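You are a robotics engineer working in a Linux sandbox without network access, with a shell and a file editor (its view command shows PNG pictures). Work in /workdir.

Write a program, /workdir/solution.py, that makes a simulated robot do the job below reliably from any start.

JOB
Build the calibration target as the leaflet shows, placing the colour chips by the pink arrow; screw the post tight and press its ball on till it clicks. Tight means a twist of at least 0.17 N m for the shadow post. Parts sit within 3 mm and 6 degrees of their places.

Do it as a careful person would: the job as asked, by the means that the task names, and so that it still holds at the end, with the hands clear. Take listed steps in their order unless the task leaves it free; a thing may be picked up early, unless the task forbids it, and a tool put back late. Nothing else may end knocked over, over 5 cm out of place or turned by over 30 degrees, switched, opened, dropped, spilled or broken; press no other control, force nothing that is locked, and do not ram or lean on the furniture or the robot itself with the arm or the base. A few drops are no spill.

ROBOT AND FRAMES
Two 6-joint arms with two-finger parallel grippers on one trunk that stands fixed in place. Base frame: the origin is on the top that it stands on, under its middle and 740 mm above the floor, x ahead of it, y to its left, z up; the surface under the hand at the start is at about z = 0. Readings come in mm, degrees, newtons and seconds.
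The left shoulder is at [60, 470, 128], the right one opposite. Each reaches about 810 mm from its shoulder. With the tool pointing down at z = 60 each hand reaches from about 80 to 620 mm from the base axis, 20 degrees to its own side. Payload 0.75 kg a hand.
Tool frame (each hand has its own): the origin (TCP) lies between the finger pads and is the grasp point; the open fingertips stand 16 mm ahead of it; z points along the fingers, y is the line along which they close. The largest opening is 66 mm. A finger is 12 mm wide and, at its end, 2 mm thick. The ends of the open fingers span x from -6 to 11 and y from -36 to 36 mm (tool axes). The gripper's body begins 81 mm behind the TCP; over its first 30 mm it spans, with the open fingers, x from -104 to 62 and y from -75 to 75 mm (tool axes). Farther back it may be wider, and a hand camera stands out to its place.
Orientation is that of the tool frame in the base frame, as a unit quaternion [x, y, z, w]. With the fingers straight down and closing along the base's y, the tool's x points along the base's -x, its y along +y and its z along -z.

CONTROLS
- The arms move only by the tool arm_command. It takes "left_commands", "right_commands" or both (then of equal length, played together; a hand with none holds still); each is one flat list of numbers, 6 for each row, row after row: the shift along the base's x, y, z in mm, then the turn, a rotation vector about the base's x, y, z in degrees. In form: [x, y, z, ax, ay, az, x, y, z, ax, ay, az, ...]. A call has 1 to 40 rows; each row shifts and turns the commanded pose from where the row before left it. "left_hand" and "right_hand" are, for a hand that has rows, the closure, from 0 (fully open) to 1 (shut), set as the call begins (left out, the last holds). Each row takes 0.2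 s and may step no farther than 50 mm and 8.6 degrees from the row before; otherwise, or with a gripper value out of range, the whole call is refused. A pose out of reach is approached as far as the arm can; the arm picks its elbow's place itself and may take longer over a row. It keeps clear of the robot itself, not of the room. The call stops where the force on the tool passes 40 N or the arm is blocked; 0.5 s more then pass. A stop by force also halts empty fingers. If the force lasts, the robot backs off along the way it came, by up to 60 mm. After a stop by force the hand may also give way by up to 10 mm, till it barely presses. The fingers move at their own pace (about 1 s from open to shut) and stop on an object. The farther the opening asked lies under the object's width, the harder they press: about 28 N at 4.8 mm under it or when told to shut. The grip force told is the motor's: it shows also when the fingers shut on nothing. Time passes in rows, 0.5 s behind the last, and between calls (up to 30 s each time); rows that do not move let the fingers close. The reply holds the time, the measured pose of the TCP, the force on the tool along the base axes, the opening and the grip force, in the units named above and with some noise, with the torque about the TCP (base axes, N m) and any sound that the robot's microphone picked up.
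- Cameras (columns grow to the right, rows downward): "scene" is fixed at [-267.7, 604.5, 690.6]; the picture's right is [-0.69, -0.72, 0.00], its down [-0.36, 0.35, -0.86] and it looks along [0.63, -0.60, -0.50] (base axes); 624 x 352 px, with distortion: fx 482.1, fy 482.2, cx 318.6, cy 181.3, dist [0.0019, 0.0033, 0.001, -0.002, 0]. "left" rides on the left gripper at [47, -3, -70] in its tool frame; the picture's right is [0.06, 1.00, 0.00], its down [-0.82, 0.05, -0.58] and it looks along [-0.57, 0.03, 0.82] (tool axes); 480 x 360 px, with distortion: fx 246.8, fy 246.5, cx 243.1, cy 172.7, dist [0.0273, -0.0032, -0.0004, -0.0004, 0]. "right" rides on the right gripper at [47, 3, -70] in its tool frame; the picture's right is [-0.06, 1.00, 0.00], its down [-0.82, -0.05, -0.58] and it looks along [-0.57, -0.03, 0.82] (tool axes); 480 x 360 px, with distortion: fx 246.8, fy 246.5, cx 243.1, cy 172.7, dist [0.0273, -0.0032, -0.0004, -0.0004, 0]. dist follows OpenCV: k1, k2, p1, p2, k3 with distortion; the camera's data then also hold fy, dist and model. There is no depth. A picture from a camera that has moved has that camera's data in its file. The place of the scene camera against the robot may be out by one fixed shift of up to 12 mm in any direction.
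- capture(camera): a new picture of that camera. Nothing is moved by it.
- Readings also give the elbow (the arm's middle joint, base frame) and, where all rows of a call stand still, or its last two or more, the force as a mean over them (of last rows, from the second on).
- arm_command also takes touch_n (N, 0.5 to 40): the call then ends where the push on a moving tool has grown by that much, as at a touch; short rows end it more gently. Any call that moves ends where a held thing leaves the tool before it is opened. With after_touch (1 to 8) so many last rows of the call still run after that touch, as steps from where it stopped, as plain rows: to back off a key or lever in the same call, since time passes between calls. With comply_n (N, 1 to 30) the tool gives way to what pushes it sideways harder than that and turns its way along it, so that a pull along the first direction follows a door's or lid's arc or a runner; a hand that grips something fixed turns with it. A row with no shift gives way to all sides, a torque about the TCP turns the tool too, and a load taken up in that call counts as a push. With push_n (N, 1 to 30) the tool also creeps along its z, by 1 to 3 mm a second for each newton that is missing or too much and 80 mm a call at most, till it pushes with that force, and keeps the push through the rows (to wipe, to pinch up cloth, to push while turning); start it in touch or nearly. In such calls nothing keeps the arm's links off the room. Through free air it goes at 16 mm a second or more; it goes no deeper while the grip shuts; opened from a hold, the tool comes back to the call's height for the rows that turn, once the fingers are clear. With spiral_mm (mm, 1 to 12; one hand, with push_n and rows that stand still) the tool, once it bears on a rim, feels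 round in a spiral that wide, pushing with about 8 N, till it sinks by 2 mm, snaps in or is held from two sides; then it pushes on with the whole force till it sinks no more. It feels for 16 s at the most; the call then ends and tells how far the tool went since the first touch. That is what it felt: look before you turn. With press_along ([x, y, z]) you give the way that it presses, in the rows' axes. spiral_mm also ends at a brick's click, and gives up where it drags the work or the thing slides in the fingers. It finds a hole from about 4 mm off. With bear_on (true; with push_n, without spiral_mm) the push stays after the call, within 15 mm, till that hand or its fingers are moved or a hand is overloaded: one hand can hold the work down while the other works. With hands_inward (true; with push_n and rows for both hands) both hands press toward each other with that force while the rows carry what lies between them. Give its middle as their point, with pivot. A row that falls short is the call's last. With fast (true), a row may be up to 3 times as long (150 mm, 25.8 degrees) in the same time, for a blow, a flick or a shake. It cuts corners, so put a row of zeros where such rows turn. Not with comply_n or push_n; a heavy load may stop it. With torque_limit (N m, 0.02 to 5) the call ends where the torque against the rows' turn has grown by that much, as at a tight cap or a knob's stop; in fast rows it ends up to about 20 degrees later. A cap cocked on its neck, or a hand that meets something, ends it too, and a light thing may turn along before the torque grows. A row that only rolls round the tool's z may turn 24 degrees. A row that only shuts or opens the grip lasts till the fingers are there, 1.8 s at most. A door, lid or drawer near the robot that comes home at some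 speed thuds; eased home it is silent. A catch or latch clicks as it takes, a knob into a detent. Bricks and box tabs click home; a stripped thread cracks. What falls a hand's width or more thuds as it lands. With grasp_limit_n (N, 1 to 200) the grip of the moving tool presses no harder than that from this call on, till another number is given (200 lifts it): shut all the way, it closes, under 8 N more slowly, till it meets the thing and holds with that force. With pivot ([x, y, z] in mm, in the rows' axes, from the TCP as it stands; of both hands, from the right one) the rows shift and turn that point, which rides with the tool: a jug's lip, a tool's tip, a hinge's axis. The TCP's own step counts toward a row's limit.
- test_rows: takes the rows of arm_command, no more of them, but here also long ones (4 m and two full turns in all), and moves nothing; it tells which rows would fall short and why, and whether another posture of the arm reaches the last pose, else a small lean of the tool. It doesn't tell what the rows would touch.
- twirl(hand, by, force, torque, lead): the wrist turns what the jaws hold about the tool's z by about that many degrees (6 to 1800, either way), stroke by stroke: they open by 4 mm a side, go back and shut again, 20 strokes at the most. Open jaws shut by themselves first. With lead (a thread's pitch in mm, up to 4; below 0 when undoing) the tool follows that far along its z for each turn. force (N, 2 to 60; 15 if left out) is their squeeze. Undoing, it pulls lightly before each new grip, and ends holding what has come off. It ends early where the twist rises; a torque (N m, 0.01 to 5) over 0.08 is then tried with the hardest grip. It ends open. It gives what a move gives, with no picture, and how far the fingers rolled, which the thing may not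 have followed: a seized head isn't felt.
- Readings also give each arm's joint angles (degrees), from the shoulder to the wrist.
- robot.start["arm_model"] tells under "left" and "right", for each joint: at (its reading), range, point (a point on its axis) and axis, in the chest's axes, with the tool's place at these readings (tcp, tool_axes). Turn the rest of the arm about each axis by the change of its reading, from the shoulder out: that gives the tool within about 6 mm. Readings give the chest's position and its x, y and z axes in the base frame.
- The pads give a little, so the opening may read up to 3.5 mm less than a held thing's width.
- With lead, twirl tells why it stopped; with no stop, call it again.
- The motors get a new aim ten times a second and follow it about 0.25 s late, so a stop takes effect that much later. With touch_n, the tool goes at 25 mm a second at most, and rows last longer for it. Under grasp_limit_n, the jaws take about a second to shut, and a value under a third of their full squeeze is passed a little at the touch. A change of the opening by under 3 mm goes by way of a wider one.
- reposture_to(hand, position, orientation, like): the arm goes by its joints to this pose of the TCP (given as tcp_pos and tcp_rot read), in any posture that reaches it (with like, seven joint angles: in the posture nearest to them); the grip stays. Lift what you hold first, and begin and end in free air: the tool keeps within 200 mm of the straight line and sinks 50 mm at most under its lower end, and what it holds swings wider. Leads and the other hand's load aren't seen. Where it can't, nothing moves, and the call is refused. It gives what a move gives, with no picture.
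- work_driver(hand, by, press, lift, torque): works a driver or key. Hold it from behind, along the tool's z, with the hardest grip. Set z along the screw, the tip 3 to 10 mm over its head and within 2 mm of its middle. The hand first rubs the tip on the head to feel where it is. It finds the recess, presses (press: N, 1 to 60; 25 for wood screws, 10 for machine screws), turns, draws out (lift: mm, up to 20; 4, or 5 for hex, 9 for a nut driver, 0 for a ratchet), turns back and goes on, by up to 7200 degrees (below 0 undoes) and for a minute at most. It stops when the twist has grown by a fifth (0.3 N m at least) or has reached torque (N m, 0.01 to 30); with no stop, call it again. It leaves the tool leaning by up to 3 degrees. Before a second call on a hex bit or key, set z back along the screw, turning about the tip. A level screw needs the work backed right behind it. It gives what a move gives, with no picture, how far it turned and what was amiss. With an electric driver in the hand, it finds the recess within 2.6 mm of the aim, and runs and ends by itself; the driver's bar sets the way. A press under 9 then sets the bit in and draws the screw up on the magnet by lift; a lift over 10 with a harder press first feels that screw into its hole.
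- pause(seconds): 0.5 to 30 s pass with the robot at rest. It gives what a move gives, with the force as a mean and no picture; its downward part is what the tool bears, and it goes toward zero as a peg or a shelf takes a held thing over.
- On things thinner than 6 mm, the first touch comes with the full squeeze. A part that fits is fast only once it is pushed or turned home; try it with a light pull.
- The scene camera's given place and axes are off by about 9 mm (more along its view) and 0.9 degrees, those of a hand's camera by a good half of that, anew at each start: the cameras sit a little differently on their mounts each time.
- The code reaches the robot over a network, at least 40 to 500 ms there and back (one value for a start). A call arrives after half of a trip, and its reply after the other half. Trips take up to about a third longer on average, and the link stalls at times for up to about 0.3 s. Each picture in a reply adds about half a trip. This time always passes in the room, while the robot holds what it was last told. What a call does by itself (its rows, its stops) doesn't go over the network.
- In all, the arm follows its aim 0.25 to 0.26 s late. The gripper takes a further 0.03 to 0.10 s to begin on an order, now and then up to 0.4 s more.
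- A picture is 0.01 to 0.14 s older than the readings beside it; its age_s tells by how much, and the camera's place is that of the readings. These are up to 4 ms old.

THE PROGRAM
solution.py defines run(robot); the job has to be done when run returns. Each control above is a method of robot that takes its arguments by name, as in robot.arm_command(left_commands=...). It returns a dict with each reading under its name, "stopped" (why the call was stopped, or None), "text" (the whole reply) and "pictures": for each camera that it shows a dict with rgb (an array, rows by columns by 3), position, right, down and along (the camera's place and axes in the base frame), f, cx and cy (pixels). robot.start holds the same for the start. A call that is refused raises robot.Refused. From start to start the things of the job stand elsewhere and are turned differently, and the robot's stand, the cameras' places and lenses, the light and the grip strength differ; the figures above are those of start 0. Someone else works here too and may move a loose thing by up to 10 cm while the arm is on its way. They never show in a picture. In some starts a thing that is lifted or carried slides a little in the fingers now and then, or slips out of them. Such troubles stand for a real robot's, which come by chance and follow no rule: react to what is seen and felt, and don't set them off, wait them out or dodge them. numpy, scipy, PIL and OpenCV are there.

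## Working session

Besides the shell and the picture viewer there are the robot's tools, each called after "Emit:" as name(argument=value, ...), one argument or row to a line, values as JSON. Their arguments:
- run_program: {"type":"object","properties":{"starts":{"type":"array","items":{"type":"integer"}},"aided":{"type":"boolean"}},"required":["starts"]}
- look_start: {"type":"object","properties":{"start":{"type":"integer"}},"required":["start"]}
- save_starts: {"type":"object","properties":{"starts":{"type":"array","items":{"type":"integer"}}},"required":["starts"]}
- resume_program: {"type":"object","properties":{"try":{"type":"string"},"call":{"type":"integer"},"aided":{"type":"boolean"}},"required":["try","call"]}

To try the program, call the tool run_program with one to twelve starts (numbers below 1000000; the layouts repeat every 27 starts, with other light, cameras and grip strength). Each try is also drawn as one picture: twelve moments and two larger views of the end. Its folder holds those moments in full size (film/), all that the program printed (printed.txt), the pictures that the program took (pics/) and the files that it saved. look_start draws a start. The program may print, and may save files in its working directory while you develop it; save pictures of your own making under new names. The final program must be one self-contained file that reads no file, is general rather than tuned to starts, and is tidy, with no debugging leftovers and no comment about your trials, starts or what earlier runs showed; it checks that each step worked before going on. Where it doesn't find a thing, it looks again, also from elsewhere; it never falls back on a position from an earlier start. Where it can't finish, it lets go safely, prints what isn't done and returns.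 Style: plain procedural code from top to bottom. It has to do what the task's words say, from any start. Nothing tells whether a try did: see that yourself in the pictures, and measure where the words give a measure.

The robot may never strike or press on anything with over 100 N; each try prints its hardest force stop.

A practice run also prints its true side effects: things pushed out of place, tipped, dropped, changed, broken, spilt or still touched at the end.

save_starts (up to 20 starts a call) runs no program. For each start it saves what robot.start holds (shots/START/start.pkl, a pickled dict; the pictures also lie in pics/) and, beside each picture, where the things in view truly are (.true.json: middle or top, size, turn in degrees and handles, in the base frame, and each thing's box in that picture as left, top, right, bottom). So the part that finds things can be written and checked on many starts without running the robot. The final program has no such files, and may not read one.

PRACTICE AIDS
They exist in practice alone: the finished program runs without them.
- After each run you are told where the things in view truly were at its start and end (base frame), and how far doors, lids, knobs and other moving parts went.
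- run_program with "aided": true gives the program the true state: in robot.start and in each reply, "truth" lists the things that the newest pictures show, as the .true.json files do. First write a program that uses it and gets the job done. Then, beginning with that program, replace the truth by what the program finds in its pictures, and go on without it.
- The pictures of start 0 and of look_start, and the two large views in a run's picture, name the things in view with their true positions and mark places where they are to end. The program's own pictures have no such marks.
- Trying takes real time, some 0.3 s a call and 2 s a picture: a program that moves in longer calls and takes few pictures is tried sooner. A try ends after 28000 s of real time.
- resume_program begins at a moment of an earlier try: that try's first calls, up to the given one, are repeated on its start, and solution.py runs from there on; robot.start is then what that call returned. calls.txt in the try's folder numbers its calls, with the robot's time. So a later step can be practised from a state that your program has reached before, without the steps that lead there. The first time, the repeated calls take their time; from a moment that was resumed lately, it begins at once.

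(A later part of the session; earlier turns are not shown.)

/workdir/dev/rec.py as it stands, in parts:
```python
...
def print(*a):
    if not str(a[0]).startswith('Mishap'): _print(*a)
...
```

```bash
cd /workdir && cat > dev/check051.py <<'EOF'
import numpy as np
# plate(x,y,z,yaw), rings x3, red, orange, yellow, green, blue, purple (x,y,z,yaw), post, ball
D = {
217: [(371,-252,30,164),(371,-252,32),(371,-252,33),(370,-252,33),(355,-309,35,165),(329,-208,35,44),(429,-237,35,104),(313,-266,35,-76),(414,-294,35,-46),(388,-194,35,164),(371,-252,70),(371,-252,105)],
218: [(272,-187,30,68),(272,-187,32),(272,-187,33),(272,-187,33),(217,-164,35,-22),(319,-150,35,128),(280,-247,35,98),(264,-127,35,8),(225,-224,35,39),(328,-210,35,-112),(272,-187,70),(272,-187,105)],
222: [(360,-187,30,-90),(361,-187,32),(361,-187,33),(361,-187,33),(420,-187,35,-90),(330,-240,35,60),(331,-135,35,120),(390,-239,35,120),(390,-136,35,60),(300,-187,35,0),(360,-187,70),(360,-187,105)],
224: [(383,-263,30,156),(383,-263,32),(384,-262,33),(384,-262,33),(359,-318,35,-114),(347,-215,35,126),(443,-257,35,-84),(324,-269,35,-174),(418,-312,35,36),(408,-208,35,-114),(383,-263,70),(383,-263,105)],
225: [(357,-202,30,-90),(357,-202,32),(356,-203,33),(357,-203,33),(417,-202,35,90),(327,-254,35,-31),(327,-150,35,29),(387,-254,35,-60),(387,-151,35,60),(297,-202,35,180),(357,-202,70),(357,-202,105)],
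227: [(355,-190,30,-92),(355,-189,32),(355,-189,33),(355,-189,33),(415,-192,35,178),(323,-240,35,148),(327,-136,35,-152),(383,-243,35,28),(387,-138,35,-121),(295,-187,35,178),(355,-190,70),(355,-190,105)],
230: [(179,-245,26,24),(180,-245,28),(180,-244,28),(180,-244,28),(155,-190,28,114),(239,-251,35,-96),(144,-294,27,-126),(214,-197,33,144),(119,-238,25,-96),(203,-300,32,-155),(176,-245,66),(173,-245,101)],
231: [(360,-187,30,-90),(359,-187,32),(359,-188,33),(359,-188,33),(420,-188,35,-180),(330,-240,35,150),(330,-135,35,-60),(390,-239,35,-61),(390,-135,35,-120),(300,-187,35,-91),(360,-187,70),(360,-187,105)],
235: [(360,-187,30,-90),(360,-187,32),(361,-188,33),(361,-188,33),(420,-187,35,179),(331,-239,35,-120),(331,-135,35,-60),(390,-238,35,-150),(390,-135,35,150),(300,-187,35,-90),(360,-187,70),(360,-187,105)],
237: [(214,-204,30,24),(214,-204,32),(214,-204,33),(214,-204,33),(189,-150,35,-66),(274,-210,35,174),(179,-253,35,145),(249,-156,35,-36),(154,-198,35,84),(238,-259,35,-156),(214,-204,70),(214,-204,105)],
238: [(208,-204,28,-131),(208,-203,31),(208,-203,31),(208,-202,31),(252,-243,38,-131),(151,-223,27,-71),(219,-145,34,79),(196,-262,31,-12),(264,-184,39,19),(163,-164,28,-42),(204,-203,68),(200,-203,103)],
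239: [(360,-187,30,-90),(360,-187,32),(359,-187,33),(359,-186,33),(420,-186,35,-90),(330,-239,35,150),(330,-135,35,120),(390,-238,35,120),(390,-135,35,61),(300,-187,35,90),(360,-187,70),(360,-187,105)],
}
ANG = [90,-30,210,30,150,270]
for s,d in D.items():
    P = np.array(d[0][:3],float); yaw = d[0][3]
    up = np.array([0,0,1.])
    if abs(P[2]-30) > 1:
        up = np.array(d[11],float)-P; up /= np.linalg.norm(up)
    x = np.array([np.cos(np.radians(yaw)),np.sin(np.radians(yaw)),0]); x[2] = -(x[:2]@up[:2])/up[2]; x/=np.linalg.norm(x)
    R = np.c_[x,np.cross(up,x),up]
    loc = lambda p: R.T@(np.array(p[:3],float)-P)
    e = [np.linalg.norm(loc(d[1+i])-[0,0,2.6]) for i in range(3)]
    a = []
    for i,an in enumerate(ANG):
        e.append(np.linalg.norm(loc(d[4+i])-[60*np.cos(np.radians(an)),60*np.sin(np.radians(an)),5]))
        a.append(abs((d[4+i][3]-yaw-an+45)%90-45))
    e += [np.linalg.norm(loc(d[10])-[0,0,40]), np.linalg.norm(loc(d[11])-[0,0,75])]
    print(s, 'worst place error %.1f mm, worst chip turn %d deg, post h %.1f, ball h %.1f' % (max(e), max(a), loc(d[10])[2], loc(d[11])[2]))
EOF
python3 dev/check051.py; for d in runs/051_*; do cmp $d/solution.py solution.py; done; cat runs/051_*/printed.txt | sort | uniq -c; grep -n "open(\|np.load\|pickle\|imread\|truth\|note(" solution.py | head; python3 -m py_compile solution.py && echo compiles
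```

```text
217 worst place error 1.8 mm, worst chip turn 1 deg, post h 40.0, ball h 75.0
218 worst place error 0.8 mm, worst chip turn 1 deg, post h 40.0, ball h 75.0
222 worst place error 1.2 mm, worst chip turn 0 deg, post h 40.0, ball h 75.0
224 worst place error 1.5 mm, worst chip turn 0 deg, post h 40.0, ball h 75.0
225 worst place error 1.5 mm, worst chip turn 1 deg, post h 40.0, ball h 75.0
227 worst place error 1.2 mm, worst chip turn 1 deg, post h 40.0, ball h 75.0
230 worst place error 1.7 mm, worst chip turn 1 deg, post h 40.1, ball h 75.2
231 worst place error 1.5 mm, worst chip turn 1 deg, post h 40.0, ball h 75.0
235 worst place error 1.5 mm, worst chip turn 1 deg, post h 40.0, ball h 75.0
237 worst place error 1.0 mm, worst chip turn 1 deg, post h 40.0, ball h 75.0
238 worst place error 2.0 mm, worst chip turn 1 deg, post h 40.2, ball h 75.4
239 worst place error 1.5 mm, worst chip turn 1 deg, post h 40.0, ball h 75.0
      1 Mishap: the fingers did not close on the orange chip
      1 Mishap: the green chip has been moved
      1 The calibration target is built; the post was tightened with 0.23 N m.
      5 The calibration target is built; the post was tightened with 0.27 N m.
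      3 The calibration target is built; the post was tightened with 0.28 N m.
      1 The calibration target is built; the post was tightened with 0.29 N m.
      1 The calibration target is built; the post was tightened with 0.30 N m.
      1 The calibration target is built; the post was tightened with 0.31 N m.
compiles
```

View /workdir/runs/051_start238/film.png

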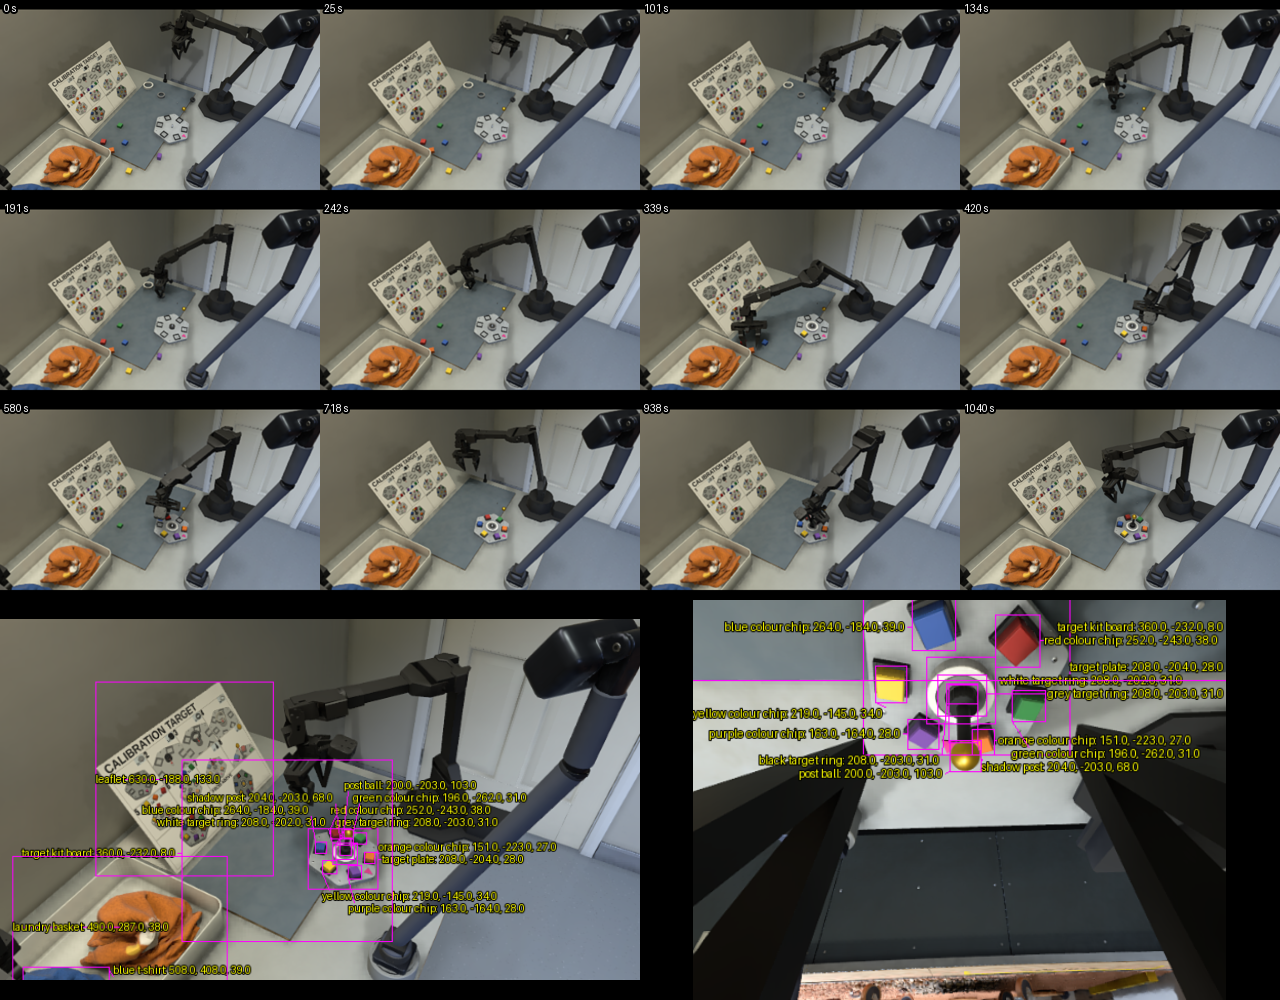

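```bash
cd /workdir && cat dev/fin.py | head -70; python3 - <<'EOF'
import re
for s in (238,230,239):
    L=[l.split() for l in open(f'runs/051_start{s}/calls.txt')]
    t=[float(l[1]) for l in L]
    big=[(L[i][0],t[i],round(t[i]-t[i-1],1),L[i][3]) for i in range(1,len(L)) if t[i]-t[i-1]>9]
    print(s,len(L),sum(l[3]=='capture' for l in L),big)
EOF
```

```text
"""offline world from the pictures of a final-build run"""
from off import *
def calls_of(d): return [(int(l.split()[0]),float(l.split()[1]),l.split()[3]) for l in open(d+'/calls.txt')]
def world_of(run):
    d=glob.glob('/workdir/runs/'+run)[0]; s=int(d.split('start')[-1]); start=pickle.load(open(f'/workdir/shots/{s%27}/start.pkl','rb'))
    fs=sorted(glob.glob(d+'/pics/*_right.png'),key=lambda f:int(os.path.basename(f).split('_')[0]))
    caps=[c for c in calls_of(d) if c[2]=='capture']; fs=fs[len(fs)-len(caps):]
    r=Fake(start); w=new_world(r); views=[]
    for f,c in zip(fs,caps):
        r.pic=load_pic(f)
        tool=reported_camera(r.pic)@inv(w['nominal_mount']); w['joints']=reach(dict(w,offsets=np.zeros(6),level=np.eye(4)),tool[None])[0][0]
        v=look(w); v['rgb']=r.pic['rgb']; v['call'],v['t']=c[:2]; views.append(v)
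    w['finger_mount']=w['mount']=mount_from_fingers(w,views[:8])
    find_plate(w,[locate_view(w,v) for v in views[:8]])
    S=[]
    for v in views[8:16]:
        place,_=plate_in_view(locate_view(w,v),w['plate'])
        if place is not None:
            S.append((v['joints'],inv(v['camera'])@nearest_sixth(place,w['plate']))); solve_calibration(w,S)
    views=[locate_view(w,v) for v in views]
    w['plate']=turn_to_arrow(views[8:16],w['plate'])
    px=[project(v,apply(w['plate'],32*circle(12))) for v in views[8:16]]
    w['white']=np.median(np.vstack([sample(v['colour'],a[is_free(v['free'],a)]) for v,a in zip(views[8:16],px)]),axis=0)
    return w,views
def sheet(ims,n,path='/tmp/a.png'):
    ims=list(ims)
    while len(ims)%n: ims.append(ims[0]*0)
    Image.fromarray(np.vstack([np.hstack(ims[i:i+n]) for i in range(0,len(ims),n)])).save(path)
def tag(im,text):
    im=im.copy(); cv2.putText(im,str(text),(4,18),0,0.6,(255,255,0),2); return im
def cached(run):
    w,V=pickle.load(open(f'/tmp/W_{run}.pkl','rb'))
    for v in V:
        v['colour']=cv2.GaussianBlur(np.asarray(v['rgb'],np.float32),(0,0),0.7); v['grey']=cv2.cvtColor(v['colour'],cv2.COLOR_RGB2GRAY); v['edges']=edge_field(v['colour'])
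    return w,V
238 489 109 [('34', 92.8, 39.0, 'arm_command'), ('333', 717.8, 9.4, 'arm_command'), ('346', 752.9, 9.1, 'arm_command')]
230 465 118 [('34', 78.1, 33.2, 'arm_command')]
239 407 94 [('35', 82.9, 32.1, 'arm_command'), ('275', 538.3, 9.4, 'arm_command')]
```

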